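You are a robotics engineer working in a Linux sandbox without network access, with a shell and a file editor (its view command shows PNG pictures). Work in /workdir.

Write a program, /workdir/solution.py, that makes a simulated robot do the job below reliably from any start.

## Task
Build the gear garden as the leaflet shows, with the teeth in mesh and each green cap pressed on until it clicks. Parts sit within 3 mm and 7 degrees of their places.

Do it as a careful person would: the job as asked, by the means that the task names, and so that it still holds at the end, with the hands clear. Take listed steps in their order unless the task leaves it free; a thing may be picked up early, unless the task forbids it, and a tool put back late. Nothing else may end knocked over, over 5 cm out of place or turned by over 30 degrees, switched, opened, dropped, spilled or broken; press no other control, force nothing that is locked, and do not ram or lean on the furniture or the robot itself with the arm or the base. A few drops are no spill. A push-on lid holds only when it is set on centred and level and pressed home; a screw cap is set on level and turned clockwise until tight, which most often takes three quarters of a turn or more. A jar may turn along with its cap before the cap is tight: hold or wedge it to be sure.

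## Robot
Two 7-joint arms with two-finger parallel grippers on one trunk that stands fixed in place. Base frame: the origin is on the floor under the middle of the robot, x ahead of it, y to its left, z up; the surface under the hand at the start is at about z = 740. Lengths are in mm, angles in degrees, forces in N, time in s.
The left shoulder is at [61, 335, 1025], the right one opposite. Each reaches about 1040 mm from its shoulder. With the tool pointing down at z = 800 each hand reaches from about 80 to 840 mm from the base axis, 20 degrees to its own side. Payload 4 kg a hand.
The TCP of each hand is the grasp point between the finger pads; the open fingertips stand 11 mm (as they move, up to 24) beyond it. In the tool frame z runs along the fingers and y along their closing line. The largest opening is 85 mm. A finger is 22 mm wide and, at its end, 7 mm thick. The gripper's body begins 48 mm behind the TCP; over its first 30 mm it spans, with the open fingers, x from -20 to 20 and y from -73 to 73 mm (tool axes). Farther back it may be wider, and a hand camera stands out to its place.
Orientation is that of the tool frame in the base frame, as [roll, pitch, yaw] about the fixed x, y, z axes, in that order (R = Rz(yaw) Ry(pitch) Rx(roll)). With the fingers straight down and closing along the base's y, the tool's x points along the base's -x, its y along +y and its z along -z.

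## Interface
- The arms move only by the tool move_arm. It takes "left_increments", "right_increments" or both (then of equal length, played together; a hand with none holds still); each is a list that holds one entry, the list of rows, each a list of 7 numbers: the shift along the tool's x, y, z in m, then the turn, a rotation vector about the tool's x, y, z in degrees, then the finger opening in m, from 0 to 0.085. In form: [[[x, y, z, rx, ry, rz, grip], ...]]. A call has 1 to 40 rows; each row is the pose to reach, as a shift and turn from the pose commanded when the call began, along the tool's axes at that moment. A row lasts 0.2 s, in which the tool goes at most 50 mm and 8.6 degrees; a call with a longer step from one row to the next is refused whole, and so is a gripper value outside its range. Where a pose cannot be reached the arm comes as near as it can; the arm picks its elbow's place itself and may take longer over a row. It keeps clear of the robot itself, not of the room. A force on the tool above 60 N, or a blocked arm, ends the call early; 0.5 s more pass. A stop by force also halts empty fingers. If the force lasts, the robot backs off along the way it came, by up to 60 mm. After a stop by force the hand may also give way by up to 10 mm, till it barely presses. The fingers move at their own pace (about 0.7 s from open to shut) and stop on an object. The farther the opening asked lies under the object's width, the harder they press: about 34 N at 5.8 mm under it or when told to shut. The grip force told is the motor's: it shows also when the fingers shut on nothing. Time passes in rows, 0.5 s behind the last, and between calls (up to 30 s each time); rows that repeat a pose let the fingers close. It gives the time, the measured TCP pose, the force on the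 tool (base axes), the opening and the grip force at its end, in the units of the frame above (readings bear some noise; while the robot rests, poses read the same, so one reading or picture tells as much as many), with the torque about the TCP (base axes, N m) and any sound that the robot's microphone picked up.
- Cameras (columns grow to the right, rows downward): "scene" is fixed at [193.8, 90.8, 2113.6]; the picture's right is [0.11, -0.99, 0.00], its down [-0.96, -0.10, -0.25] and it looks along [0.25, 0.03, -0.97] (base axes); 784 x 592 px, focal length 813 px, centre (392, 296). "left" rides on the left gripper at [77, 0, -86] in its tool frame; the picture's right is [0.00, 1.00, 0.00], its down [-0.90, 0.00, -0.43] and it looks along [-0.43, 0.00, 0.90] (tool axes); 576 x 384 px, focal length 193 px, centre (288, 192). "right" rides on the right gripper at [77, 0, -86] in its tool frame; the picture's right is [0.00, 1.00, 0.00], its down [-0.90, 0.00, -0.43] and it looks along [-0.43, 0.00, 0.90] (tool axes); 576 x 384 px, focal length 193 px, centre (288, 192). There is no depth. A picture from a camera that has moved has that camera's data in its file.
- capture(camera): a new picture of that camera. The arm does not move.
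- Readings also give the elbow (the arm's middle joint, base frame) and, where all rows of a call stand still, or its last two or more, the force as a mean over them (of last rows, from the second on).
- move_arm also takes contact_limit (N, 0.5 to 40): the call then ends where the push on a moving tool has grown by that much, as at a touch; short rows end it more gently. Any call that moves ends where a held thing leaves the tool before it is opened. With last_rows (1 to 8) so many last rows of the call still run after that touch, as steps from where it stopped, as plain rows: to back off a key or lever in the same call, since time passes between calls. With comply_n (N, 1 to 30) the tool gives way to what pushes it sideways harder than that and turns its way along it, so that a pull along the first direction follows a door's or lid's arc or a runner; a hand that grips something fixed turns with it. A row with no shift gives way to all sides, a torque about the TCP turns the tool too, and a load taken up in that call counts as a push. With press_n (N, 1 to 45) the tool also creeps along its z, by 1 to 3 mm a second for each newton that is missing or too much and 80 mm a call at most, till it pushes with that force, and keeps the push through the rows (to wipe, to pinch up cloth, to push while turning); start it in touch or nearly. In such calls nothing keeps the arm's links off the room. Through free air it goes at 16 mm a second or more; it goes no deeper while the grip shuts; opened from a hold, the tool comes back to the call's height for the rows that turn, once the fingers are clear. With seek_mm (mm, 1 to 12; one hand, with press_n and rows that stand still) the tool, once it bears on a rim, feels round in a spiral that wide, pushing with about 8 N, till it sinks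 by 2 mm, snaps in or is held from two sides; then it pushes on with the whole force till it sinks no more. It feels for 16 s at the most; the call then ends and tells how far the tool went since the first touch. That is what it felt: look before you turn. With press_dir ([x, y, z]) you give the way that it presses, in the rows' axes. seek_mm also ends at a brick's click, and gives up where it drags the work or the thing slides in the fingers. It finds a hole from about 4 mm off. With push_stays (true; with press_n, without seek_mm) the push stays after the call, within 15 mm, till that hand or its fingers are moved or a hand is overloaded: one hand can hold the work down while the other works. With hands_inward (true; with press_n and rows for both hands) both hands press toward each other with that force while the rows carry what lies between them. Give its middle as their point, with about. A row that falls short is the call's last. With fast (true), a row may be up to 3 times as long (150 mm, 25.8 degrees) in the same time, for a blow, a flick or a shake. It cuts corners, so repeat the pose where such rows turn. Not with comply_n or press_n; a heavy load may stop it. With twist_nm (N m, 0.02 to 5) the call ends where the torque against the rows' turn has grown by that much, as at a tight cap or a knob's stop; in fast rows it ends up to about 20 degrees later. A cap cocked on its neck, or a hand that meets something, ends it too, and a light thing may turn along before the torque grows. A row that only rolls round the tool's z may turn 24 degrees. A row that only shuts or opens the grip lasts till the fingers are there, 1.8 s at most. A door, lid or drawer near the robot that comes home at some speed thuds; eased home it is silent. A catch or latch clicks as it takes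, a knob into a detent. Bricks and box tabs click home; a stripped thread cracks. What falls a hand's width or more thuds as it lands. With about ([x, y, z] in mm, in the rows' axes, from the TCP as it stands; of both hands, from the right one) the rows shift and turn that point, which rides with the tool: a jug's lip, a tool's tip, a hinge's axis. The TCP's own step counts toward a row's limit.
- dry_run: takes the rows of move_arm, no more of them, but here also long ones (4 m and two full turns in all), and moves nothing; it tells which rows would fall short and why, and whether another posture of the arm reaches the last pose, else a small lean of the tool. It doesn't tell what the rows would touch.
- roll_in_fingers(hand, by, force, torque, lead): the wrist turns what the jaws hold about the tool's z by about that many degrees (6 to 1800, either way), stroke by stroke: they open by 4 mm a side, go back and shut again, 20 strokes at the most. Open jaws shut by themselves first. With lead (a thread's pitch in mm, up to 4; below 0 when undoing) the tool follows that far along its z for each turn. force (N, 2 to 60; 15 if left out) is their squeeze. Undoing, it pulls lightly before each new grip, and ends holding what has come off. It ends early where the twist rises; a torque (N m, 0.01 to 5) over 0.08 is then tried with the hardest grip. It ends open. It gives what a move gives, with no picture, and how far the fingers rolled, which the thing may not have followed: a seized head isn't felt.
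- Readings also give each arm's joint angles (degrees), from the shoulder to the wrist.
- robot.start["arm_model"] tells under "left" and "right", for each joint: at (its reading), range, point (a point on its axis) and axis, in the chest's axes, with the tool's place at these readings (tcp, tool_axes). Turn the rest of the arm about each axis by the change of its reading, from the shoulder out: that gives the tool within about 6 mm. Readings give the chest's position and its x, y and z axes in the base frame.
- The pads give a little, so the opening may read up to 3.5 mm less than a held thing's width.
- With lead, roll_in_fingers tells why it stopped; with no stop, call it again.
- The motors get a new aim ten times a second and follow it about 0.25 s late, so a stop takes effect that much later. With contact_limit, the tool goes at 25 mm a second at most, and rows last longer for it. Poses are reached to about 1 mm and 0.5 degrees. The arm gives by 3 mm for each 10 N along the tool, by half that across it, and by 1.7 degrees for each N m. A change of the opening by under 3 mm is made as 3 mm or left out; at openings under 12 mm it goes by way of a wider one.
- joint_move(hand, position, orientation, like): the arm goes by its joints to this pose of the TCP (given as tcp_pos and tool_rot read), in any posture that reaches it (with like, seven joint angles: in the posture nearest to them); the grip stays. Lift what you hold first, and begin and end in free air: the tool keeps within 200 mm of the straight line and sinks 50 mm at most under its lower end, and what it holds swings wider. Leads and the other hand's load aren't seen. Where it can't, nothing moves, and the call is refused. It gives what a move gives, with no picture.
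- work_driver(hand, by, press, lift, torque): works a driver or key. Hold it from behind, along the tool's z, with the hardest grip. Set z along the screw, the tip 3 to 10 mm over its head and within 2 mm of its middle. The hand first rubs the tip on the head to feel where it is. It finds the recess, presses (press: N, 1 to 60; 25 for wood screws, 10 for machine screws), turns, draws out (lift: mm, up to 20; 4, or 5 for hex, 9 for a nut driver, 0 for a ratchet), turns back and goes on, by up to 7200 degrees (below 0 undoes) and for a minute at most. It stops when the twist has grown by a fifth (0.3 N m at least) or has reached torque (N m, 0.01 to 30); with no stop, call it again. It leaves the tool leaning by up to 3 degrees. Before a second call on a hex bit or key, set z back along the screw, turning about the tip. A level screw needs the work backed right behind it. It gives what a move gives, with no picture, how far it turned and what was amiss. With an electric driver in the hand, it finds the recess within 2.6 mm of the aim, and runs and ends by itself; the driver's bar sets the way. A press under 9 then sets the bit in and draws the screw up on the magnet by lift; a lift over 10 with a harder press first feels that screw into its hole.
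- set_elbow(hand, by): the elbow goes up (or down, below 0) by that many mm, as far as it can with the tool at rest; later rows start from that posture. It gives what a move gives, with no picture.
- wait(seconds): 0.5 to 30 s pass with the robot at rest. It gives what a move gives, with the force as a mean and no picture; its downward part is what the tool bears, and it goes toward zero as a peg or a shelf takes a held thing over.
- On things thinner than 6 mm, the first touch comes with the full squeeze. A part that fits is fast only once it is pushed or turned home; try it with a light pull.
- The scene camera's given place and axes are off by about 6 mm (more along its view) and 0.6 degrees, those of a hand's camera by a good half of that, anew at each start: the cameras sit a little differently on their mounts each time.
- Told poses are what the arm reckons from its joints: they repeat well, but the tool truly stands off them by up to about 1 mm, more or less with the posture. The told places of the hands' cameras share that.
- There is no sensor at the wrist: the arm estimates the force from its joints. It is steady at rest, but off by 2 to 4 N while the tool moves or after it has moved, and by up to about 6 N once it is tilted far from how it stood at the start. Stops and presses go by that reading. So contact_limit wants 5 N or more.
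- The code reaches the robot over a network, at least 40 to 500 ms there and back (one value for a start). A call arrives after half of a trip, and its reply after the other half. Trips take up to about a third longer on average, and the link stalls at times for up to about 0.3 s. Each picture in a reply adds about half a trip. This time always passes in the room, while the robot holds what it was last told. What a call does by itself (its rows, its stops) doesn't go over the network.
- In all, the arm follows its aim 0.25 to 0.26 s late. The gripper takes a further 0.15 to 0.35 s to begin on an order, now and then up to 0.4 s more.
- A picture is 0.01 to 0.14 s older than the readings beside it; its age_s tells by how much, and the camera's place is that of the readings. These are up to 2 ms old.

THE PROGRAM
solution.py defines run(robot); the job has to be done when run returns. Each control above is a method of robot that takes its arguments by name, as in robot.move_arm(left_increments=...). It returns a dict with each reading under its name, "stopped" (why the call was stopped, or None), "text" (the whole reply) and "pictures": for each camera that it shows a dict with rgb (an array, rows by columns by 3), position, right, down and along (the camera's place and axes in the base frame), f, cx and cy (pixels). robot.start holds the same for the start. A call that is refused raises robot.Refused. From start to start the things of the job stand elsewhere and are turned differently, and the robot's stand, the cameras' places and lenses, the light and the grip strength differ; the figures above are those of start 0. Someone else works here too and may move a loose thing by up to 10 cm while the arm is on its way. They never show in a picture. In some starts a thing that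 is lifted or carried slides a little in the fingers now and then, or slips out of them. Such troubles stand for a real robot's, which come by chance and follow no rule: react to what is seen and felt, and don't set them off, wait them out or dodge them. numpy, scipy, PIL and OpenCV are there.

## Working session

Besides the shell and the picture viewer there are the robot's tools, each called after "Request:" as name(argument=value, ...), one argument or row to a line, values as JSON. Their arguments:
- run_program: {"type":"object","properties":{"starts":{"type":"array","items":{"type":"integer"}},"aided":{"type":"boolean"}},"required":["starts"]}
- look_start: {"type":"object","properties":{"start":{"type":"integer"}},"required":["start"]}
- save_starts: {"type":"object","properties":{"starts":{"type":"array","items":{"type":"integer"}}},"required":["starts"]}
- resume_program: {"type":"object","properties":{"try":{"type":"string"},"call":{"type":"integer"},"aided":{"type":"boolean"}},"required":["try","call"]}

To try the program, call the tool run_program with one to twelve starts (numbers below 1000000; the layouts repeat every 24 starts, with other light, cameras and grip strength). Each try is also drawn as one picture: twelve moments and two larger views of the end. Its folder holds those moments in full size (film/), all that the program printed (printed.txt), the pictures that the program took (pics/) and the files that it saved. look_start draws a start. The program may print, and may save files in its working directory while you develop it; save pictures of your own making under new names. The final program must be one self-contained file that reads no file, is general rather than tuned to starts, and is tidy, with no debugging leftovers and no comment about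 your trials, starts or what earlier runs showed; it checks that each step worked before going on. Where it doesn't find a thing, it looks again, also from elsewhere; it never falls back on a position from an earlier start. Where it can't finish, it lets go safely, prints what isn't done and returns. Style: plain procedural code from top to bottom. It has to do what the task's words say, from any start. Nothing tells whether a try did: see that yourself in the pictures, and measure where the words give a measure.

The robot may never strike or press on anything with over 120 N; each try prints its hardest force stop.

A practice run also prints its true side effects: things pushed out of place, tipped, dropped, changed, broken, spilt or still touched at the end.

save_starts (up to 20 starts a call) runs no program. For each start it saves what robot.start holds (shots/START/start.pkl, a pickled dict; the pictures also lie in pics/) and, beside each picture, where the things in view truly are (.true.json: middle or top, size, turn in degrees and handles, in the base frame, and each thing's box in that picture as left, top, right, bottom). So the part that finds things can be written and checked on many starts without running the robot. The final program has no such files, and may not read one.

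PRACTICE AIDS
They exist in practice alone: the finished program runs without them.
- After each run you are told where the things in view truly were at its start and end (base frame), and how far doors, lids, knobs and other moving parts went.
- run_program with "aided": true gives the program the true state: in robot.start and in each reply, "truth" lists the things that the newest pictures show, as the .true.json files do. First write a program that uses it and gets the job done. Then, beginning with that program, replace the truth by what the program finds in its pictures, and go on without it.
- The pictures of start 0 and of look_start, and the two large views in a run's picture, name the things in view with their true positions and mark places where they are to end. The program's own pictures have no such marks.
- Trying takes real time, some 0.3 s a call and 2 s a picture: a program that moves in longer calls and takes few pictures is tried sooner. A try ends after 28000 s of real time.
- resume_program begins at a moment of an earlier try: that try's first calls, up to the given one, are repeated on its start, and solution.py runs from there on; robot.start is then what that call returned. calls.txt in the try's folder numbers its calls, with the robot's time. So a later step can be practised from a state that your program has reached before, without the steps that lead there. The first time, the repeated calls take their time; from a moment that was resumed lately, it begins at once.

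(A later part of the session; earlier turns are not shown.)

Request:
run_program(
  starts=[91,81,86,72,90,77],
  aided=true,
)

```text
start 91: the program ran to its end; ended at 1325 s after 1133 calls; force stops 0; side effects: none; picture: runs/030_start91/film.png
truly, at the start (base frame, mm): wooden axle middle [444.0, -140.0, 748.0], turned -179.0 degrees; red gear middle [580.0, 308.0, 770.0], turned 93.0 degrees; wooden axle middle [465.0, -145.0, 754.0], turned -70.0 degrees; yellow gear middle [671.0, 324.0, 761.0], turned 13.0 degrees; wooden axle middle [583.0, -54.0, 763.0], turned -177.0 degrees; blue gear middle [448.0, 392.0, 753.0], turned 11.0 degrees; wooden axle middle [774.0, 17.0, 774.0], turned -21.0 degrees; orange gear middle [395.0, 290.0, 752.0], turned -44.0 degrees; wooden axle middle [743.0, -82.0, 774.0], turned 0.0 degrees; purple gear middle [732.0, 465.0, 761.0], turned -125.0 degrees; wooden axle middle [426.0, -56.0, 765.0], turned -103.0 degrees; pink gear middle [747.0, 215.0, 761.0], turned -43.0 degrees; daisy disc middle [763.0, -145.0, 765.0], turned -90.0 degrees; axle cap middle [647.0, -196.0, 757.0], turned -48.0 degrees; axle cap middle [700.0, -108.0, 757.0], turned 139.0 degrees; axle cap middle [456.0, -241.0, 750.0], turned -82.0 degrees
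truly, at the end (base frame, mm): red gear middle [585.0, 217.0, 796.0], turned 99.0 degrees; yellow gear middle [625.0, 186.0, 787.0], turned -92.0 degrees; blue gear middle [608.0, 142.0, 783.0], turned -1.0 degrees; orange gear middle [638.0, 107.0, 787.0], turned 45.0 degrees; purple gear middle [616.0, 61.0, 787.0], turned -177.0 degrees; pink gear middle [590.0, 11.0, 787.0], turned -29.0 degrees; daisy disc middle [608.0, 143.0, 795.0], turned -30.0 degrees; axle cap middle [590.0, 11.0, 809.0], turned -12.0 degrees; axle cap middle [616.0, 61.0, 809.0], turned -172.0 degrees; axle cap middle [624.0, 185.0, 809.0], turned -75.0 degrees; axle cap middle [585.0, 218.0, 809.0], turned 1.0 degrees; axle cap middle [638.0, 107.0, 809.0], turned 133.0 degrees; axle cap middle [608.0, 142.0, 809.0], turned 124.0 degrees; yellow t-shirt middle [570.0, -525.0, 762.0], its own corners (two of the hem, then the upper outer ends) [[519.0, -548.0, 743.0], [574.0, -519.0, 742.0], [602.0, -587.0, 741.0], [526.0, -410.0, 741.0]], the middle of its top edge [615.0, -490.0, 742.0], 22% lying open; towel middle [534.0, 640.0, 764.0], its own corners [[489.0, 765.0, 741.0], [590.0, 658.0, 741.0], [419.0, 558.0, 745.0], [560.0, 749.0, 767.0]], 16% lying open; axle holder middle [548.0, -147.0, 759.0], turned -90.0 degrees
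Setback: the left hand has lost its load
The gear garden is built.

start 81: the program ran to its end; ended at 1366 s after 991 calls; force stops 0; side effects: none; picture: runs/030_start81/film.png
truly, at the start (base frame, mm): wooden axle middle [454.0, 27.0, 753.0], turned 160.0 degrees; red gear middle [497.0, 605.0, 770.0], turned 106.0 degrees; wooden axle middle [446.0, 43.0, 765.0], turned -58.0 degrees; yellow gear middle [756.0, 466.0, 761.0], turned 156.0 degrees; wooden axle middle [628.0, 82.0, 757.0], turned -104.0 degrees; blue gear middle [623.0, 483.0, 757.0], turned 143.0 degrees; wooden axle middle [755.0, 59.0, 774.0], turned 134.0 degrees; orange gear middle [453.0, 349.0, 757.0], turned -67.0 degrees; wooden axle middle [519.0, 87.0, 774.0], turned -77.0 degrees; purple gear middle [691.0, 607.0, 761.0], turned -168.0 degrees; wooden axle middle [650.0, 73.0, 774.0], turned 103.0 degrees; pink gear middle [769.0, 314.0, 761.0], turned 123.0 degrees; daisy disc middle [763.0, 5.0, 765.0], turned -90.0 degrees; axle cap middle [778.0, -84.0, 757.0], turned -35.0 degrees; axle cap middle [621.0, -40.0, 757.0], turned -36.0 degrees; axle cap middle [725.0, 215.0, 757.0], turned 37.0 degrees
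truly, at the end (base frame, mm): red gear middle [586.0, 368.0, 796.0], turned 122.0 degrees; yellow gear middle [625.0, 335.0, 787.0], turned 102.0 degrees; blue gear middle [608.0, 292.0, 783.0], turned 134.0 degrees; orange gear middle [638.0, 257.0, 787.0], turned 58.0 degrees; purple gear middle [616.0, 210.0, 787.0], turned 145.0 degrees; pink gear middle [590.0, 161.0, 787.0], turned 161.0 degrees; daisy disc middle [609.0, 293.0, 795.0], turned -130.0 degrees; axle cap middle [616.0, 211.0, 809.0], turned -19.0 degrees; axle cap middle [638.0, 257.0, 809.0], turned -36.0 degrees; axle cap middle [585.0, 368.0, 809.0], turned 1.0 degrees; axle cap middle [624.0, 335.0, 809.0], turned 1.0 degrees; axle cap middle [608.0, 292.0, 809.0], turned -54.0 degrees; axle cap middle [590.0, 161.0, 809.0], turned -104.0 degrees; yellow t-shirt middle [570.0, -375.0, 762.0], its own corners (two of the hem, then the upper outer ends) [[519.0, -398.0, 743.0], [574.0, -369.0, 742.0], [602.0, -437.0, 741.0], [526.0, -260.0, 741.0]], the middle of its top edge [615.0, -340.0, 742.0], 22% lying open; garden panel middle [593.0, 265.0, 760.0], turned -90.0 degrees; towel middle [534.0, 790.0, 764.0], its own corners [[489.0, 915.0, 741.0], [590.0, 808.0, 741.0], [419.0, 708.0, 745.0], [560.0, 899.0, 767.0]], 16% lying open
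The gear garden is built.

start 86: the program ran to its end; ended at 1156 s after 988 calls; force stops 0; side effects: none; picture: runs/030_start86/film.png
truly, at the start (base frame, mm): wooden axle middle [426.0, -43.0, 765.0], turned -112.0 degrees; red gear middle [658.0, 505.0, 770.0], turned -79.0 degrees; wooden axle middle [459.0, -17.0, 754.0], turned 56.0 degrees; yellow gear middle [587.0, 368.0, 761.0], turned 175.0 degrees; wooden axle middle [444.0, -202.0, 765.0], turned -101.0 degrees; blue gear middle [698.0, 360.0, 757.0], turned 104.0 degrees; wooden axle middle [608.0, -200.0, 765.0], turned -163.0 degrees; orange gear middle [455.0, 261.0, 758.0], turned 128.0 degrees; wooden axle middle [445.0, -167.0, 765.0], turned -174.0 degrees; purple gear middle [762.0, 507.0, 761.0], turned -97.0 degrees; wooden axle middle [728.0, 6.0, 774.0], turned -45.0 degrees; pink gear middle [756.0, 187.0, 761.0], turned -155.0 degrees; daisy disc middle [763.0, -95.0, 765.0], turned -90.0 degrees; axle cap middle [631.0, -84.0, 757.0], turned 36.0 degrees; axle cap middle [737.0, -188.0, 757.0], turned 156.0 degrees; axle cap middle [715.0, -132.0, 757.0], turned 147.0 degrees
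truly, at the end (base frame, mm): red gear middle [585.0, 267.0, 796.0], turned 7.0 degrees; yellow gear middle [624.0, 236.0, 787.0], turned 91.0 degrees; blue gear middle [608.0, 192.0, 783.0], turned 107.0 degrees; orange gear middle [638.0, 157.0, 787.0], turned -180.0 degrees; purple gear middle [616.0, 111.0, 787.0], turned -116.0 degrees; pink gear middle [590.0, 62.0, 787.0], turned -138.0 degrees; daisy disc middle [608.0, 192.0, 795.0], turned -40.0 degrees; axle cap middle [624.0, 236.0, 809.0], turned 52.0 degrees; axle cap middle [608.0, 192.0, 809.0], turned 166.0 degrees; axle cap middle [638.0, 157.0, 809.0], turned 139.0 degrees; axle cap middle [616.0, 111.0, 809.0], turned -53.0 degrees; axle cap middle [590.0, 62.0, 809.0], turned 23.0 degrees; axle cap middle [585.0, 268.0, 809.0], turned -94.0 degrees; yellow t-shirt middle [570.0, -475.0, 762.0], its own corners (two of the hem, then the upper outer ends) [[520.0, -498.0, 743.0], [574.0, -469.0, 742.0], [603.0, -537.0, 741.0], [526.0, -360.0, 741.0]], the middle of its top edge [615.0, -440.0, 742.0], 22% lying open; towel middle [534.0, 690.0, 764.0], its own corners [[489.0, 815.0, 741.0], [589.0, 708.0, 741.0], [419.0, 608.0, 745.0], [560.0, 799.0, 767.0]], 16% lying open; axle holder middle [548.0, -97.0, 759.0], turned -90.0 degrees
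Setback: the cap is not where it was
The gear garden is built.

start 72: the program ran to its end; ended at 970 s after 985 calls; force stops 0; side effects: none; picture: runs/030_start72/film.png
truly, at the start (base frame, mm): wooden axle middle [415.0, -84.0, 748.0], turned 11.0 degrees; red gear middle [631.0, 475.0, 770.0], turned -90.0 degrees; wooden axle middle [441.0, -70.0, 748.0], turned 175.0 degrees; yellow gear middle [638.0, 364.0, 761.0], turned 35.0 degrees; wooden axle middle [525.0, -5.0, 774.0], turned 16.0 degrees; blue gear middle [464.0, 420.0, 756.0], turned 54.0 degrees; wooden axle middle [704.0, -128.0, 774.0], turned -110.0 degrees; orange gear middle [366.0, 160.0, 752.0], turned -141.0 degrees; wooden axle middle [485.0, -193.0, 774.0], turned 83.0 degrees; purple gear middle [763.0, 398.0, 761.0], turned 103.0 degrees; wooden axle middle [628.0, -105.0, 757.0], turned 54.0 degrees; pink gear middle [773.0, 232.0, 761.0], turned -117.0 degrees; daisy disc middle [763.0, -95.0, 765.0], turned -90.0 degrees; axle cap middle [713.0, 37.0, 757.0], turned -146.0 degrees; axle cap middle [690.0, -59.0, 757.0], turned -36.0 degrees; axle cap middle [750.0, 53.0, 757.0], turned -85.0 degrees
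truly, at the end (base frame, mm): red gear middle [584.0, 268.0, 796.0], turned -72.0 degrees; yellow gear middle [624.0, 235.0, 787.0], turned -16.0 degrees; blue gear middle [609.0, 192.0, 783.0], turned -94.0 degrees; orange gear middle [638.0, 158.0, 787.0], turned 163.0 degrees; purple gear middle [616.0, 111.0, 787.0], turned 44.0 degrees; pink gear middle [590.0, 61.0, 787.0], turned -114.0 degrees; daisy disc middle [609.0, 192.0, 795.0], turned -70.0 degrees; axle cap middle [608.0, 192.0, 809.0], turned 176.0 degrees; axle cap middle [616.0, 111.0, 809.0], turned -26.0 degrees; axle cap middle [624.0, 235.0, 809.0], turned -73.0 degrees; axle cap middle [590.0, 62.0, 809.0], turned -36.0 degrees; axle cap middle [585.0, 268.0, 809.0], turned 66.0 degrees; axle cap middle [638.0, 157.0, 809.0], turned -24.0 degrees; yellow t-shirt middle [570.0, -475.0, 762.0], its own corners (two of the hem, then the upper outer ends) [[520.0, -498.0, 743.0], [574.0, -469.0, 742.0], [603.0, -537.0, 741.0], [526.0, -360.0, 741.0]], the middle of its top edge [615.0, -440.0, 742.0], 22% lying open; towel middle [534.0, 690.0, 764.0], its own corners [[489.0, 815.0, 741.0], [589.0, 708.0, 741.0], [419.0, 608.0, 745.0], [560.0, 799.0, 767.0]], 16% lying open; axle holder middle [548.0, -97.0, 759.0], turned -90.0 degrees
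Setback: the left hand did not get hold of the pink gear
The gear garden is built.

start 90: the program ran to its end; ended at 1361 s after 943 calls; force stops 0; side effects: none; picture: runs/030_start90/film.png
truly, at the start (base frame, mm): wooden axle middle [474.0, -35.0, 774.0], turned -19.0 degrees; red gear middle [606.0, 492.0, 770.0], turned -130.0 degrees; wooden axle middle [443.0, -109.0, 765.0], turned 71.0 degrees; yellow gear middle [752.0, 438.0, 761.0], turned -15.0 degrees; wooden axle middle [739.0, 130.0, 774.0], turned 102.0 degrees; blue gear middle [409.0, 467.0, 748.0], turned 170.0 degrees; wooden axle middle [730.0, 51.0, 774.0], turned 121.0 degrees; orange gear middle [457.0, 370.0, 758.0], turned 174.0 degrees; wooden axle middle [777.0, -1.0, 774.0], turned -46.0 degrees; purple gear middle [763.0, 532.0, 760.0], turned 109.0 degrees; wooden axle middle [624.0, -154.0, 774.0], turned -58.0 degrees; pink gear middle [631.0, 380.0, 761.0], turned -5.0 degrees; daisy disc middle [763.0, -95.0, 765.0], turned -90.0 degrees; axle cap middle [702.0, -58.0, 757.0], turned 158.0 degrees; axle cap middle [541.0, -210.0, 750.0], turned -33.0 degrees; axle cap middle [701.0, -209.0, 748.0], turned -128.0 degrees
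truly, at the end (base frame, mm): red gear middle [585.0, 268.0, 796.0], turned -111.0 degrees; yellow gear middle [624.0, 236.0, 787.0], turned -137.0 degrees; blue gear middle [608.0, 192.0, 783.0], turned -107.0 degrees; orange gear middle [638.0, 157.0, 787.0], turned -137.0 degrees; purple gear middle [616.0, 111.0, 787.0], turned 34.0 degrees; pink gear middle [590.0, 62.0, 787.0], turned 4.0 degrees; daisy disc middle [608.0, 192.0, 795.0], turned -30.0 degrees; axle cap middle [608.0, 192.0, 810.0], turned 173.0 degrees; axle cap middle [624.0, 235.0, 809.0], turned 4.0 degrees; axle cap middle [590.0, 62.0, 809.0], turned -144.0 degrees; axle cap middle [616.0, 111.0, 809.0], turned 170.0 degrees; axle cap middle [585.0, 268.0, 809.0], turned 154.0 degrees; axle cap middle [638.0, 157.0, 809.0], turned -109.0 degrees; yellow t-shirt middle [570.0, -475.0, 762.0], its own corners (two of the hem, then the upper outer ends) [[519.0, -498.0, 743.0], [574.0, -469.0, 742.0], [602.0, -537.0, 741.0], [526.0, -360.0, 741.0]], the middle of its top edge [615.0, -440.0, 742.0], 22% lying open; towel middle [534.0, 690.0, 764.0], its own corners [[489.0, 815.0, 741.0], [590.0, 708.0, 741.0], [419.0, 608.0, 745.0], [560.0, 799.0, 767.0]], 16% lying open; axle holder middle [548.0, -97.0, 759.0], turned -90.0 degrees
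The gear garden is built.

start 77: the program ran to its end; ended at 1173 s after 1297 calls; force stops 0; side effects: none; picture: runs/030_start77/film.png
truly, at the start (base frame, mm): wooden axle middle [471.0, -65.0, 774.0], turned -32.0 degrees; red gear middle [547.0, 505.0, 770.0], turned -117.0 degrees; wooden axle middle [523.0, -97.0, 781.0], turned -90.0 degrees; yellow gear middle [716.0, 409.0, 761.0], turned 164.0 degrees; wooden axle middle [670.0, -256.0, 748.0], turned 9.0 degrees; blue gear middle [414.0, 394.0, 748.0], turned -101.0 degrees; wooden axle middle [457.0, -159.0, 765.0], turned 86.0 degrees; orange gear middle [457.0, 272.0, 758.0], turned -21.0 degrees; wooden axle middle [448.0, -6.0, 765.0], turned 70.0 degrees; purple gear middle [730.0, 538.0, 759.0], turned -156.0 degrees; wooden axle middle [741.0, 45.0, 774.0], turned 102.0 degrees; pink gear middle [765.0, 316.0, 761.0], turned -42.0 degrees; daisy disc middle [763.0, -95.0, 765.0], turned -90.0 degrees; axle cap middle [628.0, -74.0, 757.0], turned -1.0 degrees; axle cap middle [746.0, -170.0, 757.0], turned 61.0 degrees; axle cap middle [651.0, -153.0, 757.0], turned 21.0 degrees
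truly, at the end (base frame, mm): red gear middle [585.0, 268.0, 796.0], turned 161.0 degrees; yellow gear middle [624.0, 235.0, 787.0], turned 40.0 degrees; blue gear middle [608.0, 192.0, 783.0], turned 112.0 degrees; orange gear middle [638.0, 157.0, 787.0], turned 37.0 degrees; purple gear middle [616.0, 111.0, 787.0], turned 128.0 degrees; pink gear middle [590.0, 62.0, 787.0], turned -74.0 degrees; daisy disc middle [608.0, 193.0, 795.0], turned -40.0 degrees; axle cap middle [608.0, 192.0, 809.0], turned 15.0 degrees; axle cap middle [616.0, 111.0, 809.0], turned 93.0 degrees; axle cap middle [585.0, 268.0, 809.0], turned 36.0 degrees; axle cap middle [624.0, 235.0, 809.0], turned -136.0 degrees; axle cap middle [590.0, 62.0, 809.0], turned -82.0 degrees; axle cap middle [638.0, 157.0, 809.0], turned -30.0 degrees; yellow t-shirt middle [570.0, -475.0, 762.0], its own corners (two of the hem, then the upper outer ends) [[520.0, -498.0, 743.0], [574.0, -469.0, 742.0], [603.0, -537.0, 741.0], [526.0, -360.0, 741.0]], the middle of its top edge [615.0, -440.0, 742.0], 22% lying open; towel middle [534.0, 690.0, 764.0], its own corners [[489.0, 815.0, 741.0], [589.0, 708.0, 741.0], [419.0, 608.0, 745.0], [560.0, 799.0, 767.0]], 16% lying open; axle holder middle [548.0, -97.0, 759.0], turned -90.0 degrees
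Setback: the left hand was stopped: stopped in row 4 (left hand): the held thing left the tool; the commanded pose is now the measured one
Setback: the orange gear is not where it was
Setback: the right hand was stopped: stopped in row 5 (right hand): the held thing left the tool; the commanded pose is now the measured one
Setback: no way was found to fetch the cap
Setback: no way was found to fetch the cap
Setback: no way was found to fetch the cap
Setback: no way was found to fetch the cap
Setback: no way was found to fetch the cap
The gear garden is built.
```

View /workdir/runs/030_start77/film.png

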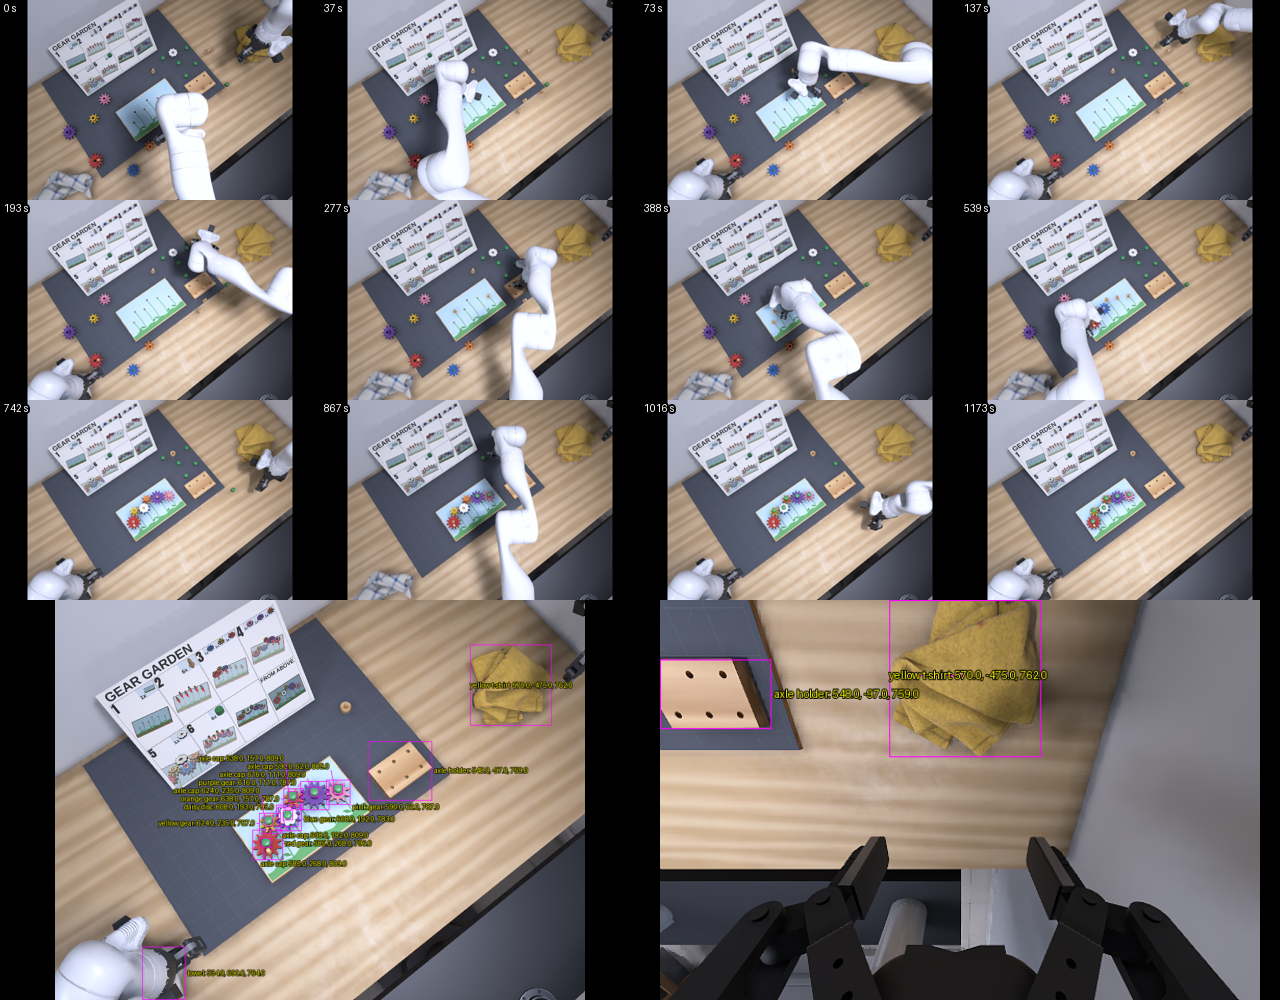

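```bash
cd /workdir && cat dev/trace.py && grep -c . runs/030_start77/log.txt && grep -n "TROUBLE\|BUG" runs/030_*/log.txt | cut -c1-220
```

```text
# ======== development trace
import pickle, time, traceback, os
np.set_printoptions(precision=1, suppress=True, linewidth=250)
_L = []; _T = {}; _views = []; _t0 = [0]
def log(*a):
    if not _L: _L.append(open('log.txt', 'w'))
    print('%5.0f %4.0f' % (state['reply'].get('time', 0), time.time() - _t0[0]), *a, file=_L[0], flush=True)
def force_on(hand): return np.array(state['reply'][hand + '_force'])
def _kind(t): return {'wooden axle': 'axle', 'axle cap': 'cap', 'daisy disc': 'daisy'}.get(t['name'], t['name'].split()[0])
def _err(kind, pose):
    c = centre_of(kind, pose); T = [t for t in _T.get('t', []) if _kind(t) == kind]
    txt = '%s %s t%.0f h%.0f' % (kind, c, tilt_of(pose), heading(pose[1][:, 0 if kind in TEETH else 2]))
    if T:
        t = min(T, key=lambda t: np.linalg.norm(np.array(t['centre']) - c)); e = c - t['centre'] + [0, 0, 9 * (kind == 'red')]
        _T['e'] = e * (np.linalg.norm(e) < 15)
        if np.linalg.norm(e) < 15:
            txt += ' err %s t%d' % (e, t['tilt']) + (' yaw %.1f' % wrap(heading(pose[1][:, 0]) - t['yaw'], 360 / TEETH[kind]) if kind in TEETH else '')
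    return txt
def _tool(p): return '%s lean %.0f%s side %.0f' % (p[0], angle_between(p[1][:, 2], -UP), '^' if p[1][2, 0] > 0 else 'v', camera_side(p[1]))
def _wrap(name, after):
    f = globals()[name]
    def g(*a, **k):
        try: r = f(*a, **k)
        except Exception as e:
            if not hasattr(e, 'seen'): e.seen = 1; log('TROUBLE in', name, e if isinstance(e, Trouble) else 'BUG ' + traceback.format_exc())
            raise
        after(r, *a, **k); return r
    globals()[name] = g
def take_view(hand):
    c = state['robot'].capture(camera=hand); _T['t'] = c.get('truth') or []
    v = make_view(hand, c['pictures'][hand], measured(hand), gap_of(hand)); l = state[hand]['load']
    import sys
    _views.append(dict(hand=hand, pic=dict(rgb=cv2.imencode('.png', v['rgb'])[1], f=v['f'], cx=288., cy=192.), tool=v['tool'], gap=v['gap'], time=state['reply']['time'],
                       by=sys._getframe(1).f_code.co_name, truth=_T['t'], load=l and dict(kind=l['part']['kind'], grasp=l['grasp'], width=l['width']),
                       parts=[dict(p) for p in state['parts']]))
    return v
def _sent(r, hand, poses, free, **o):
    h = [l for l in r['text'].split('\n') if 'heard' in l or 'since' in l]
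    if (r['stopped'] and 'as much as was asked' not in r['stopped']) or h:
        log('   send', hand, {k: v for k, v in o.items() if k != 'press_dir'}, measured(hand)[0], 'F', force_on(hand), 'gap', gap_of(hand), (r['stopped'] or '')[:110], h)
_wrap('send', _sent)
_wrap('lower', lambda r, hand, pose, *a: (abs(r) > 1 or np.abs(measured(hand)[0] - pose[0]).max() > 1 or state[hand]['load']) and log('   lower short %.1f' % r, 'xy', (measured(hand)[0] - pose[0])[:2], 'F', force_on(hand)))
_wrap('set_grip', lambda r, hand, gap: (r[hand + '_gripper_force'] > .4 or gap < 16) and log('   grip', round(gap, 1), '->', gap_of(hand), r[hand + '_gripper_force']))
_wrap('can_follow', lambda r, hand, poses: r or log('   cannot follow', hand, _tool(poses[-1])))
_wrap('calibrate', lambda r, hand, *a: log('calibrate', hand, r and (r[0], heading(r[1][:, 0])), state[hand]['mount']))
_wrap('find_blocks', lambda r, *a: log('blocks', [(b[0].min(0).round().tolist(), b[0].max(0).round().tolist(), round(b[1])) for b in state['blocks'][:4]], len(state['blocks'])))
_seen = set()
def _found(r, views, *a):
    for p in state['parts']:
        if id(p) not in _seen: _seen.add(id(p)); _T.setdefault('keep', []).append(p); log('  found %.2f' % p['support'], _err(p['kind'], p['pose']))
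    log('find_parts', len(views), 'views, to #%d' % len(_views), 'missing', {k: missing(k) for k in BUILDING_ORDER if missing(k)})
_wrap('find_parts', _found)
_wrap('refit', lambda r, part, views: (not r or part is _T.get('main') or part['hole'] is not None and part['support'] < .5) and log('   refit #%d' % len(_views), r, '%.2f' % part['support'], _err(part['kind'], part['pose'])))
_review = review
def review(part, views): _T['main'] = part; _review(part, views)
_wrap('checked_plan', lambda p, kind: p and log('PLAN', kind, p['hand'], 'cost %.1f' % p['cost'], 'pick', _tool(p['pick']['pose']), 'open', round(p['pick']['opening'], 1), '| place', _tool(p['place']['pose']), p['goal']['holes'] and p['goal']['holes'][p['place']['target']], 'clearing' * p['clearing'], 'w', p['width']))
_check = check_load
def check_load(hand, view, least=0.0):
    _views[-1]['by'] = 'check_load'
    l = state[hand]['load']; k = l['part']['kind']; a = compose(view['tool'], invert(l['grasp'])); r = _check(hand, view, least); b = compose(view['tool'], invert(l['grasp'])); R = view['tool'][1]
    if r or not least or _err(k, a) and np.abs(_T.get('e', 0)).max() > 2.2: log('   in hand #%d' % len(_views), gap_of(hand), _err(k, b), '| moved', (centre_of(k, b) - centre_of(k, a)) @ R, turn_vector(b[1] @ a[1].T) @ R, 'AGAIN' * (least > 0))
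    return r
_wrap('seat_offset', lambda r, hand, kind, hole, view: log('   seat', hole, 'offset', r))
_wrap('forget', lambda r, part: log('   forget', _err(part['kind'], part['pose']), part['hole']))
_wrap('draw_aside', lambda r, part: log('DRAWN', r, _err(part['kind'], part['pose'])))
_wrap('inspect_board', lambda r: log('inspected'))
for _n in ('pick_up', 'put_aside', 'put_on_seat', 'bring', 'travel', 'recover', 'press_cap', 'move'): _wrap(_n, lambda *a, **k: None)
_run = run
def run(robot):
    _t0[0] = time.time()
    try: _run(robot)
    except Exception: print(traceback.format_exc()[-1500:]); log(traceback.format_exc())
    log('end')
    pickle.dump(dict(views=_views, start={k: v for k, v in robot.start.items() if k != 'pictures'}, blocks=state['blocks'],
                     arms={h: dict(mount=state[h]['mount'], board=state[h].get('board')) for h in HANDS}), open('trace.pkl', 'wb'))
285
runs/030_start72/log.txt:138:  595  625 TROUBLE in pick_up the left hand did not get hold of the pink gear
runs/030_start77/log.txt:111:  480  505 TROUBLE in move the left hand was stopped: stopped in row 4 (left hand): the held thing left the tool; the commanded pose is now the measured one
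runs/030_start77/log.txt:129:  556  579 TROUBLE in pick_up the orange gear is not where it was
runs/030_start77/log.txt:203:  815  827 TROUBLE in move the right hand was stopped: stopped in row 5 (right hand): the held thing left the tool; the commanded pose is now the measured one
runs/030_start77/log.txt:243:  954  970 TROUBLE in checked_plan no way was found to fetch the cap
runs/030_start77/log.txt:247:  966  981 TROUBLE in checked_plan no way was found to fetch the cap
runs/030_start77/log.txt:251:  979  992 TROUBLE in checked_plan no way was found to fetch the cap
runs/030_start77/log.txt:255:  993 1004 TROUBLE in checked_plan no way was found to fetch the cap
runs/030_start77/log.txt:259: 1007 1015 TROUBLE in checked_plan no way was found to fetch the cap
runs/030_start86/log.txt:172:  835  826 TROUBLE in pick_up the cap is not where it was
runs/030_start91/log.txt:47:  350  383 TROUBLE in put_on_seat the left hand has lost its load
```

```bash
cd /workdir && sed -n '100,135p;196,285p' runs/030_start77/log.txt | cut -c1-230
```

```text
  444  466    grip 15.0 -> 19.2 16.6
  451  474    in hand #97 19.2 yellow [650.3 283.4 840.7] t0 h-95 err [ 0.3 -0.6 -0.3] t0 yaw -0.1 | moved [ 0.  -0.2 -0.1] [-0.   0.2 -0.6] 
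  451  474    seat 1 offset [-0.  -0.3 -0. ]
  457  484    lower short -0.8 xy [-0.1 -0.5] F [ 0.6 -0.8 -0.5]
  464  491    refit #100 True 0.73 yellow [623.4 234.2 786.6] t0 h-95 err [-0.6 -0.8 -0.4] t0 yaw -0.3
  464  491 find_parts 2 views, to #100 missing {}
  468  495    refit #102 True 0.72 red [546.6 504.3 761.3] t0 h-117 err [-0.4 -0.7  0.3] t0 yaw -0.0
  468  495 find_parts 2 views, to #102 missing {}
  468  495 PLAN red left cost 2.6 pick [535.1 539.8 776. ] lean 0^ side -72 open 31.0 | place [567.7 301.2 802.1] lean 0v side -63 0  w 21.0
  478  502    grip 15.0 -> 21.1 21.2
  480  505    send left {} [542.4 429.8 855.9] F [2.1 0.3 0.3] gap 15.1 stopped in row 4 (left hand): the held thing left the tool; the commanded pose is now the measured one []
  480  505 TROUBLE in move the left hand was stopped: stopped in row 4 (left hand): the held thing left the tool; the commanded pose is now the measured one
  480  505    forget red [556.7 395.8 840.7] t0 h-112 None
  493  516   found 0.70 red [545.  475.5 760.6] t0 h-113 err [-0.  -0.5 -0.4] t0 yaw -0.2
  493  516 find_parts 5 views, to #108 missing {}
  512  536 inspected
  517  541    refit #122 True 0.75 red [544.9 475.3 761.4] t0 h-113 err [-0.1 -0.7  0.4] t0 yaw -0.2
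  517  541 find_parts 2 views, to #122 missing {}
  517  541 PLAN red left cost 1.8 pick [508.  480.7 776.2] lean 0v side -8 open 31.0 | place [547.2 270.1 802.1] lean 0^ side -3 0  w 21.0
  526  548    grip 15.0 -> 21.1 18.4
  530  553    in hand #124 21.1 red [541.8 270.1 839.6] t0 h-108 err [-0.2 -0.9  0.6] t0 yaw -0.0 | moved [ 0.2 -0.4  0.1] [-0.  -0.6 -0.7] 
  530  553    seat 0 offset [-0.  -0.8 -0. ]
  539  563    lower short -0.3 xy [-0.3  0.3] F [ 1.1  0.4 -0.4]
  545  569    refit #127 True 0.71 red [584.2 267.4 785.9] t0 h162 err [-0.8 -0.6 -1.1] t0 yaw -0.4
  545  569 find_parts 2 views, to #127 missing {}
  545  569    refit #127 False 0.61 blue [607.7 191.4 782.7] t0 h-140 err [-0.3 -0.6 -0.3] t0 yaw -0.5
  551  574    refit #129 True 0.71 orange [456.3 271.7 757.8] t18 h26 err [-0.7 -0.3 -0.2] t17 yaw 1.9
  551  574 find_parts 2 views, to #129 missing {}
  551  575 PLAN orange left cost 7.2 pick [431.  270.9 767.3] lean 3^ side 2 open 31.0 | place [627.2 137.8 804.1] lean 15v side 62 3  w 21.0
  556  579 TROUBLE in pick_up the orange gear is not where it was
  566  586    refit #132 False 0.71 orange [456.3 271.7 757.8] t18 h26
  566  586    forget orange [456.3 271.7 757.8] t18 h26 None
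  566  586   found 0.66 orange [390.1 341.4 751.7] t0 h13 err [ 0.1 -0.6 -0.3] t0 yaw 0.1
  566  586 find_parts 2 views, to #132 missing {}
  570  590    refit #134 True 0.75 orange [389.7 341.4 751.8] t0 h13 err [-0.3 -0.6 -0.2] t0 yaw -0.2
  570  590 find_parts 2 views, to #134 missing {}
  796  812    refit #177 True 0.82 cap [616.3 111.5 811.4] t0 h-89 err [-0.7  0.5  1.4] t0
  796  812 find_parts 2 views, to #177 missing {}
  804  819    refit #179 True 0.65 cap [ 650.9 -152.3  758.2] t0 h125 err [-0.1  0.7  1.2] t0
  804  819 find_parts 2 views, to #179 missing {}
  804  821 PLAN cap right cost 3.4 pick [ 648.8 -156.6  779.5] lean 15^ side 65 open 30.0 | place [604.5 189.1 832.2] lean 15^ side 50 2  w 20.0
  813  826    grip 0.0 -> 19.9 30.6
  815  827    send right {} [ 649.3 -157.5  844.3] F [-0.8  0.3  1.8] gap 0.0 stopped in row 5 (right hand): the held thing left the tool; the commanded pose is now the measured one []
  815  827 TROUBLE in move the right hand was stopped: stopped in row 5 (right hand): the held thing left the tool; the commanded pose is now the measured one
  815  827    forget cap [ 651.4 -153.3  823.2] t0 h154 None
  826  836   found 0.48 cap [522.5  50.5 784. ] t90 h105
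  826  836 find_parts 2 views, to #182 missing {}
  830  840    refit #184 False 0.48 cap [522.5  50.5 784. ] t90 h105
  830  840    forget cap [522.5  50.5 784. ] t90 h105 None
  830  841   found 0.52 cap [515.5  28.6 759.1] t90 h0
  830  841 find_parts 2 views, to #184 missing {}
  850  860 inspected
  856  867    refit #198 True 0.72 cap [703.4 -86.4 757.8] t0 h118
  856  867 find_parts 2 views, to #198 missing {}
  856  868 PLAN cap left cost 3.5 pick [698.1 -83.1 779.1] lean 15^ side -32 open 30.0 | place [633.1 161.4 831.6] lean 15^ side -50 3  w 20.0
  865  875    grip 0.0 -> 19.9 30.9
  870  881    in hand #200 19.9 cap [615.3 182.6 837. ] t2 h-50 | moved [-0.2  0.   0.6] [ 0.  -1.8  0. ] 
  870  881    seat 3 offset [-0.5 -0.4 -0. ]
  874  889    lower short 0.0 xy [-0.1 -0.2] F [ 2.7 -0.4  1.4]
  880  895    refit #203 True 0.78 cap [636.9 156.1 809.9] t0 h164
  880  895 find_parts 2 views, to #203 missing {}
  886  901    refit #205 True 0.77 cap [627.3 -74.4 758.4] t0 h55 err [-0.7 -0.4  1.4] t0
  886  901 find_parts 2 views, to #205 missing {}
  886  901 PLAN cap left cost 2.0 pick [625.6 -73.2 778.6] lean 5^ side -35 open 30.0 | place [605.9 193.1 830.5] lean 5^ side -40 2  w 20.0
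  895  907    grip 0.0 -> 19.9 30.5
  899  912    in hand #207 19.9 cap [557.4 221.4 835.8] t2 h-27 err [-0.6 -0.6 -0.2] t0 | moved [-0.2  0.   0.9] [-0.  -1.7  0. ] 
  899  912    seat 2 offset [ 0.5  0.4 -0. ]
  905  920    lower short -0.3 xy [-0.5  0.4] F [1.4 0.1 0.4]
  911  926    refit #210 True 0.68 cap [608.3 191.5 809.9] t0 h92 err [-0.7 -0.5 -0.1] t0
  911  926 find_parts 2 views, to #210 missing {}
  918  934    refit #212 True 0.59 cap [771.2 -39.4 757.4] t0 h175 err [-0.8 -0.4  0.4] t0
  918  934 find_parts 2 views, to #212 missing {}
  918  936 PLAN cap left cost 4.4 pick [768.7 -38.2 779. ] lean 25^ side -25 open 30.0 | place [622.4 237.6 832. ] lean 25^ side -70 1  w 20.0
  924  938    lower short -1.2 xy [0.3 0.4] F [2.8 0.1 1. ]
  928  942    grip 0.0 -> 19.7 30.4
  932  948    in hand #214 19.7 cap [610.6 269.7 835.5] t0 h-80 err [-0.4 -1.3 -0.5] t0 | moved [ 0.1 -0.   0.3] [ 0.  -0.5  0.3] 
  932  948    seat 1 offset [-0.  -0.8 -0. ]
  937  954    lower short -0.6 xy [0.4 0.3] F [1.2 2.4 1.3]
  943  961    refit #217 True 0.77 cap [623.8 233.9 809.5] t0 h-176 err [-0.2 -1.1 -0.5] t0
  943  961 find_parts 2 views, to #217 missing {}
  954  969    refit #219 True 0.47 cap [516.   28.3 755.8] t90 h1
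  954  969 find_parts 2 views, to #219 missing {}
  954  970 DRAWN False cap [516.   28.3 755.8] t90 h1
  954  970 TROUBLE in checked_plan no way was found to fetch the cap
  966  980    refit #221 True 0.50 cap [516.2  28.  755. ] t90 h1
  966  980 find_parts 2 views, to #221 missing {}
  966  981 DRAWN False cap [516.2  28.  755. ] t90 h1
  966  981 TROUBLE in checked_plan no way was found to fetch the cap
  979  991    refit #223 True 0.46 cap [515.9  28.1 755.1] t90 h1
  979  991 find_parts 2 views, to #223 missing {}
  979  992 DRAWN False cap [515.9  28.1 755.1] t90 h1
  979  992 TROUBLE in checked_plan no way was found to fetch the cap
  993 1003    refit #225 True 0.40 cap [515.9  28.1 755.1] t90 h1
  993 1003 find_parts 2 views, to #225 missing {}
  993 1004 DRAWN False cap [515.9  28.1 755.1] t90 h1
  993 1004 TROUBLE in checked_plan no way was found to fetch the cap
 1007 1014    refit #227 True 0.48 cap [515.9  28.  754.8] t90 h2
 1007 1014 find_parts 2 views, to #227 missing {}
 1007 1015 DRAWN False cap [515.9  28.  754.8] t90 h2
 1007 1015 TROUBLE in checked_plan no way was found to fetch the cap
 1054 1058   found 0.66 cap [ 650.1 -151.4  758.5] t0 h155 err [-0.9  1.6  1.5] t0
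 1054 1058 find_parts 19 views, to #246 missing {}
 1064 1066    refit #248 True 0.69 cap [ 649.6 -153.   758.1] t0 h-172 err [-1.4  0.   1.1] t0
 1064 1066 find_parts 2 views, to #248 missing {}
 1064 1067 PLAN cap left cost 4.0 pick [ 648.2 -151.8  779.4] lean 15^ side -42 open 30.0 | place [582.9 268.8 831.6] lean 15^ side -30 0  w 20.0
 1074 1074    grip 0.0 -> 19.9 30.6
 1079 1080    in hand #250 19.9 cap [550.  287.5 836.2] t2 h-30 err [-1.  -0.5  0.2] t0 | moved [-0.1 -0.1  0.8] [-0. -2. -0.] 
 1079 1080    seat 0 offset [-0.2 -0.3 -0. ]
 1084 1089    lower short -0.0 xy [-0.1  0.1] F [1.3 0.9 0.2]
 1090 1095    refit #253 True 0.87 cap [584.6 267.2 809.4] t0 h172 err [-0.4 -0.8 -0.6] t0
 1090 1095 find_parts 2 views, to #253 missing {}
 1095 1100    lower short 1.3 xy [0.7 0. ] F [0.9 0.4 4.7]
 1099 1115    send left {'press_n': 22.0} [590.6  59.9 840.6] F [ 0.   1.6 21.7] gap 0.0  ['heard: snap']
 1105 1123    lower short 1.4 xy [ 0.4 -0.5] F [0.4 1.2 3.3]
 1110 1137    send left {'press_n': 22.0} [616.9 109.6 840.6] F [-0.5  1.2 22.4] gap 0.0  ['heard: snap']
 1115 1144    lower short 1.4 xy [-0.  -0.1] F [1.1 0.3 3.9]
 1120 1158    send left {'press_n': 22.0} [638.2 156.  840.7] F [-0.5  0.8 20.8] gap 0.0  ['heard: snap']
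 1126 1165    lower short 1.4 xy [ 0.3 -0.2] F [0.9 1.7 5.1]
 1130 1180    send left {'press_n': 22.0} [608.2 191.4 840.6] F [ 0.1  1.2 21.2] gap 0.0  ['heard: snap']
 1136 1186    lower short 1.4 xy [ 0.4 -0.5] F [ 1.  -0.1  2.9]
 1139 1195    send left {'press_n': 16.0} [624.2 234.9 840.7] F [ 0.8  0.4 14.9] gap 0.0  ['heard: snap']
 1145 1202    lower short 1.3 xy [ 0.7 -0.4] F [1.4 0.  2.4]
 1148 1211    send left {'press_n': 16.0} [585.9 267.4 840.7] F [ 0.2 -0.1 15. ] gap 0.0  ['heard: snap']
 1153 1217    refit #255 True 0.85 cap [584.5 267.2 809. ] t0 h123 err [-0.5 -0.8 -0. ] t0
 1168 1233 inspected
 1173 1235 end
```

```bash
cd /workdir && sed -n '130,150p' runs/030_start72/log.txt | cut -c1-230; echo; sed -n '36,70p' runs/030_start91/log.txt | cut -c1-230; echo; sed -n '166,180p' runs/030_start86/log.txt | cut -c1-230
```

```text
  566  601    seat 4 offset [-0.3 -0.3 -0. ]
  575  609    lower short 0.0 xy [-0.2  0.2] F [ 0.3 -0.4  0.2]
  581  614    refit #120 True 0.60 purple [615.5 111.2 786.7] t0 h-46 err [-0.5  0.2 -0.3] t0 yaw -0.1
  581  614 find_parts 2 views, to #120 missing {}
  585  618    refit #122 True 0.58 pink [772.8 232.1 761.2] t0 h27 err [-0.2  0.1  0.2] t0 yaw 0.1
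  585  618 find_parts 2 views, to #122 missing {}
  585  618 PLAN pink left cost 3.1 pick [742.9 247.3 776.9] lean 5^ side -27 open 31.0 | place [559.4  75.5 802.6] lean 5^ side -24 5  w 21.0
  594  624    grip 15.0 -> 14.8 0.3
  595  625 TROUBLE in pick_up the left hand did not get hold of the pink gear
  606  633    refit #125 False 0.58 pink [772.8 232.1 761.2] t0 h27
  606  633    forget pink [772.8 232.1 761.2] t0 h27 None
  606  633   found 0.58 pink [783.4 169.5 761.6] t0 h24 err [0.4 0.5 0.6] t0 yaw 0.1
  606  633 find_parts 2 views, to #125 missing {}
  612  637    refit #127 True 0.54 pink [783.6 169.2 761.4] t0 h24 err [0.6 0.2 0.4] t0 yaw 0.2
  612  637 find_parts 2 views, to #127 missing {}
  612  638 PLAN pink left cost 4.8 pick [748.2 165.3 777.7] lean 10^ side 6 open 31.0 | place [555.1  54.5 803.3] lean 10^ side 12 5  w 21.0
  620  643    grip 15.0 -> 20.8 17.5
  624  648    in hand #129 20.8 pink [545.8  52.9 840.3] t0 h30 err [-0.2 -0.1  0.3] t0 yaw -0.1 | moved [ 0.2 -0.1 -0.2] [-0.  -0.4 -0.1] 
  624  648    seat 5 offset [ 0.6 -0.5 -0. ]
  631  656    lower short 0.0 xy [ 0.3 -0. ] F [0.4 0.4 0.4]
  638  663    refit #132 True 0.58 pink [590.9  60.9 786.4] t0 h30 err [-0.1 -0.1 -0.6] t0 yaw -0.2

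  307  345    lower short 1.4 xy [-0.2 -0.4] F [-1.3 -0.5  0.6]
  317  354    refit #66 True 0.47 axle [ 441.8 -139.2  748.6] t99 h-129 err [-0.2 -0.2  0.6] t99
  317  354 find_parts 2 views, to #66 missing {}
  324  360    refit #68 True 0.62 axle [ 442.1 -139.1  748.6] t99 h-129 err [ 0.1 -0.1  0.6] t99
  324  360 find_parts 2 views, to #68 missing {}
  324  361 PLAN axle left cost 10.3 pick [ 431.6 -152.2  769.2] lean 29v side -129 open 21.8 | place [645.7 127.9 796.5] lean 70^ side -110 3  w 11.8
  336  369    grip 0.0 -> 11.5 25.6
  342  376    in hand #70 11.5 axle [620.3 173.8 854.5] t1 h112 err [ 0.3 -0.2  0.5] t1 | moved [-0.2 -0.  -0. ] [0.  0.4 0.4] 
  342  376    seat 3 offset None
  346  380    send left {'contact_limit': 5.5} [645.7 127.8 849.3] F [ 1.4 -2.9  0.4] gap 0.0 stopped in row 7 (left hand): the held thing left the tool; the commanded pose is now the measured one []
  346  380    lower short 52.6 xy [ 0.  -0.1] F [ 1.4 -2.9  0.4]
  350  383 TROUBLE in put_on_seat the left hand has lost its load
  350  383    forget axle [619.2 174.  853. ] t0 h161 None
  371  403   found 0.78 axle [637.7 106.2 783.2] t0 h83 err [-0.3 -0.8  0.2] t0
  371  403 find_parts 5 views, to #77 missing {}
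  379  408 inspected
  387  414    refit #81 True 0.72 axle [582.3 -54.5 764.5] t65 h90 err [-0.7 -0.5  1.5] t66
  387  414 find_parts 2 views, to #81 missing {}
  387  416 PLAN axle left cost 3.6 pick [582.4 -41.4 785.9] lean 30^ side -90 open 21.8 | place [585.2 203.6 804.2] lean 35v side -90 0  w 11.8
  398  423    grip 0.0 -> 11.5 26.2
  403  428    in hand #83 11.5 axle [585.3 291.7 852.7] t1 h-57 err [ 0.3 -0.3 -0.3] t1 | moved [-0.1  0.   0.5] [-0.  -0.2  0.3] 
  403  428    seat 0 offset [ 0.2 -0.2  0. ]
  412  437    lower short 0.2 xy [0.3 0.5] F [ 0.4  0.8 -2. ]
  420  443    refit #86 True 0.73 axle [585.7 217.3 783.5] t0 h-89 err [ 0.7 -0.7  0.5] t0
  420  443 find_parts 2 views, to #86 missing {}
  432  453    refit #88 True 0.54 axle [419.4  50.6 748.7] t99 h120 err [-0.6  0.6  0.7] t100
  432  453 find_parts 2 views, to #88 missing {}
  432  454 PLAN axle right cost 6.9 pick [410.2  66.4 768.2] lean 34v side 120 open 21.8 | place [624.1  41.  799.1] lean 65^ side 110 4  w 11.8
  444  462    grip 0.0 -> 11.5 25.6
  450  468    in hand #90 11.5 axle [592.7  13.2 853.6] t3 h-67 err [ 0.7 -0.8  2.6] t2 | moved [-0.3  0.   0.2] [0.  3.1 0.3] 
  450  468    seat 4 offset None
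  452  471    in hand #91 11.5 axle [615.6  63.  853.3] t0 h-25 err [-0.4 -0.   2.3] t1 | moved [0. 0. 0.] [0. 0. 0.] AGAIN
  459  478    lower short 0.9 xy [ 0.4 -0.1] F [ 0.8 -0.9  4.8]
  467  485    refit #93 True 0.77 axle [616.6  61.2 783. ] t0 h-61 err [ 0.6  0.2 -0. ] t0
  467  485 find_parts 2 views, to #93 missing {}

  814  807    lower short -0.2 xy [-0.2  0.4] F [ 1.2 -0.3  0.2]
  822  814    refit #148 True 0.75 cap [590.5  62.8 809.8] t0 h115
  822  814 find_parts 2 views, to #148 missing {}
  828  820    refit #150 True 0.71 cap [ 737.8 -187.4  756.8] t0 h152 err [ 0.8  0.6 -0.2] t0
  828  820 find_parts 2 views, to #150 missing {}
  828  822 PLAN cap right cost 2.4 pick [ 734.7 -189.3  777. ] lean 5^ side 32 open 30.0 | place [613.8 109.5 829.9] lean 5^ side 40 4  w 20.0
  835  826 TROUBLE in pick_up the cap is not where it was
  848  835    refit #153 False 0.71 cap [ 737.8 -187.4  756.8] t0 h152
  848  835    forget cap [ 737.8 -187.4  756.8] t0 h152 None
  848  839   found 0.82 cap [ 808.4 -119.9  754. ] t0 h152 err [ 1.4  2.1 -3. ] t0
  848  839   found 0.55 cap [ 805.9 -130.   765.5] t90 h-107 err [-1.1 -8.   8.5] t0
  848  839 find_parts 2 views, to #153 missing {}
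  859  846    refit #155 False 0.55 cap [ 805.9 -130.   765.5] t90 h-107 err [-1.1 -8.   8.5] t0
  859  846    forget cap [ 805.9 -130.   765.5] t90 h-107 err [-1.1 -8.   8.5] t0 None
  859  846 find_parts 2 views, to #155 missing {}
```

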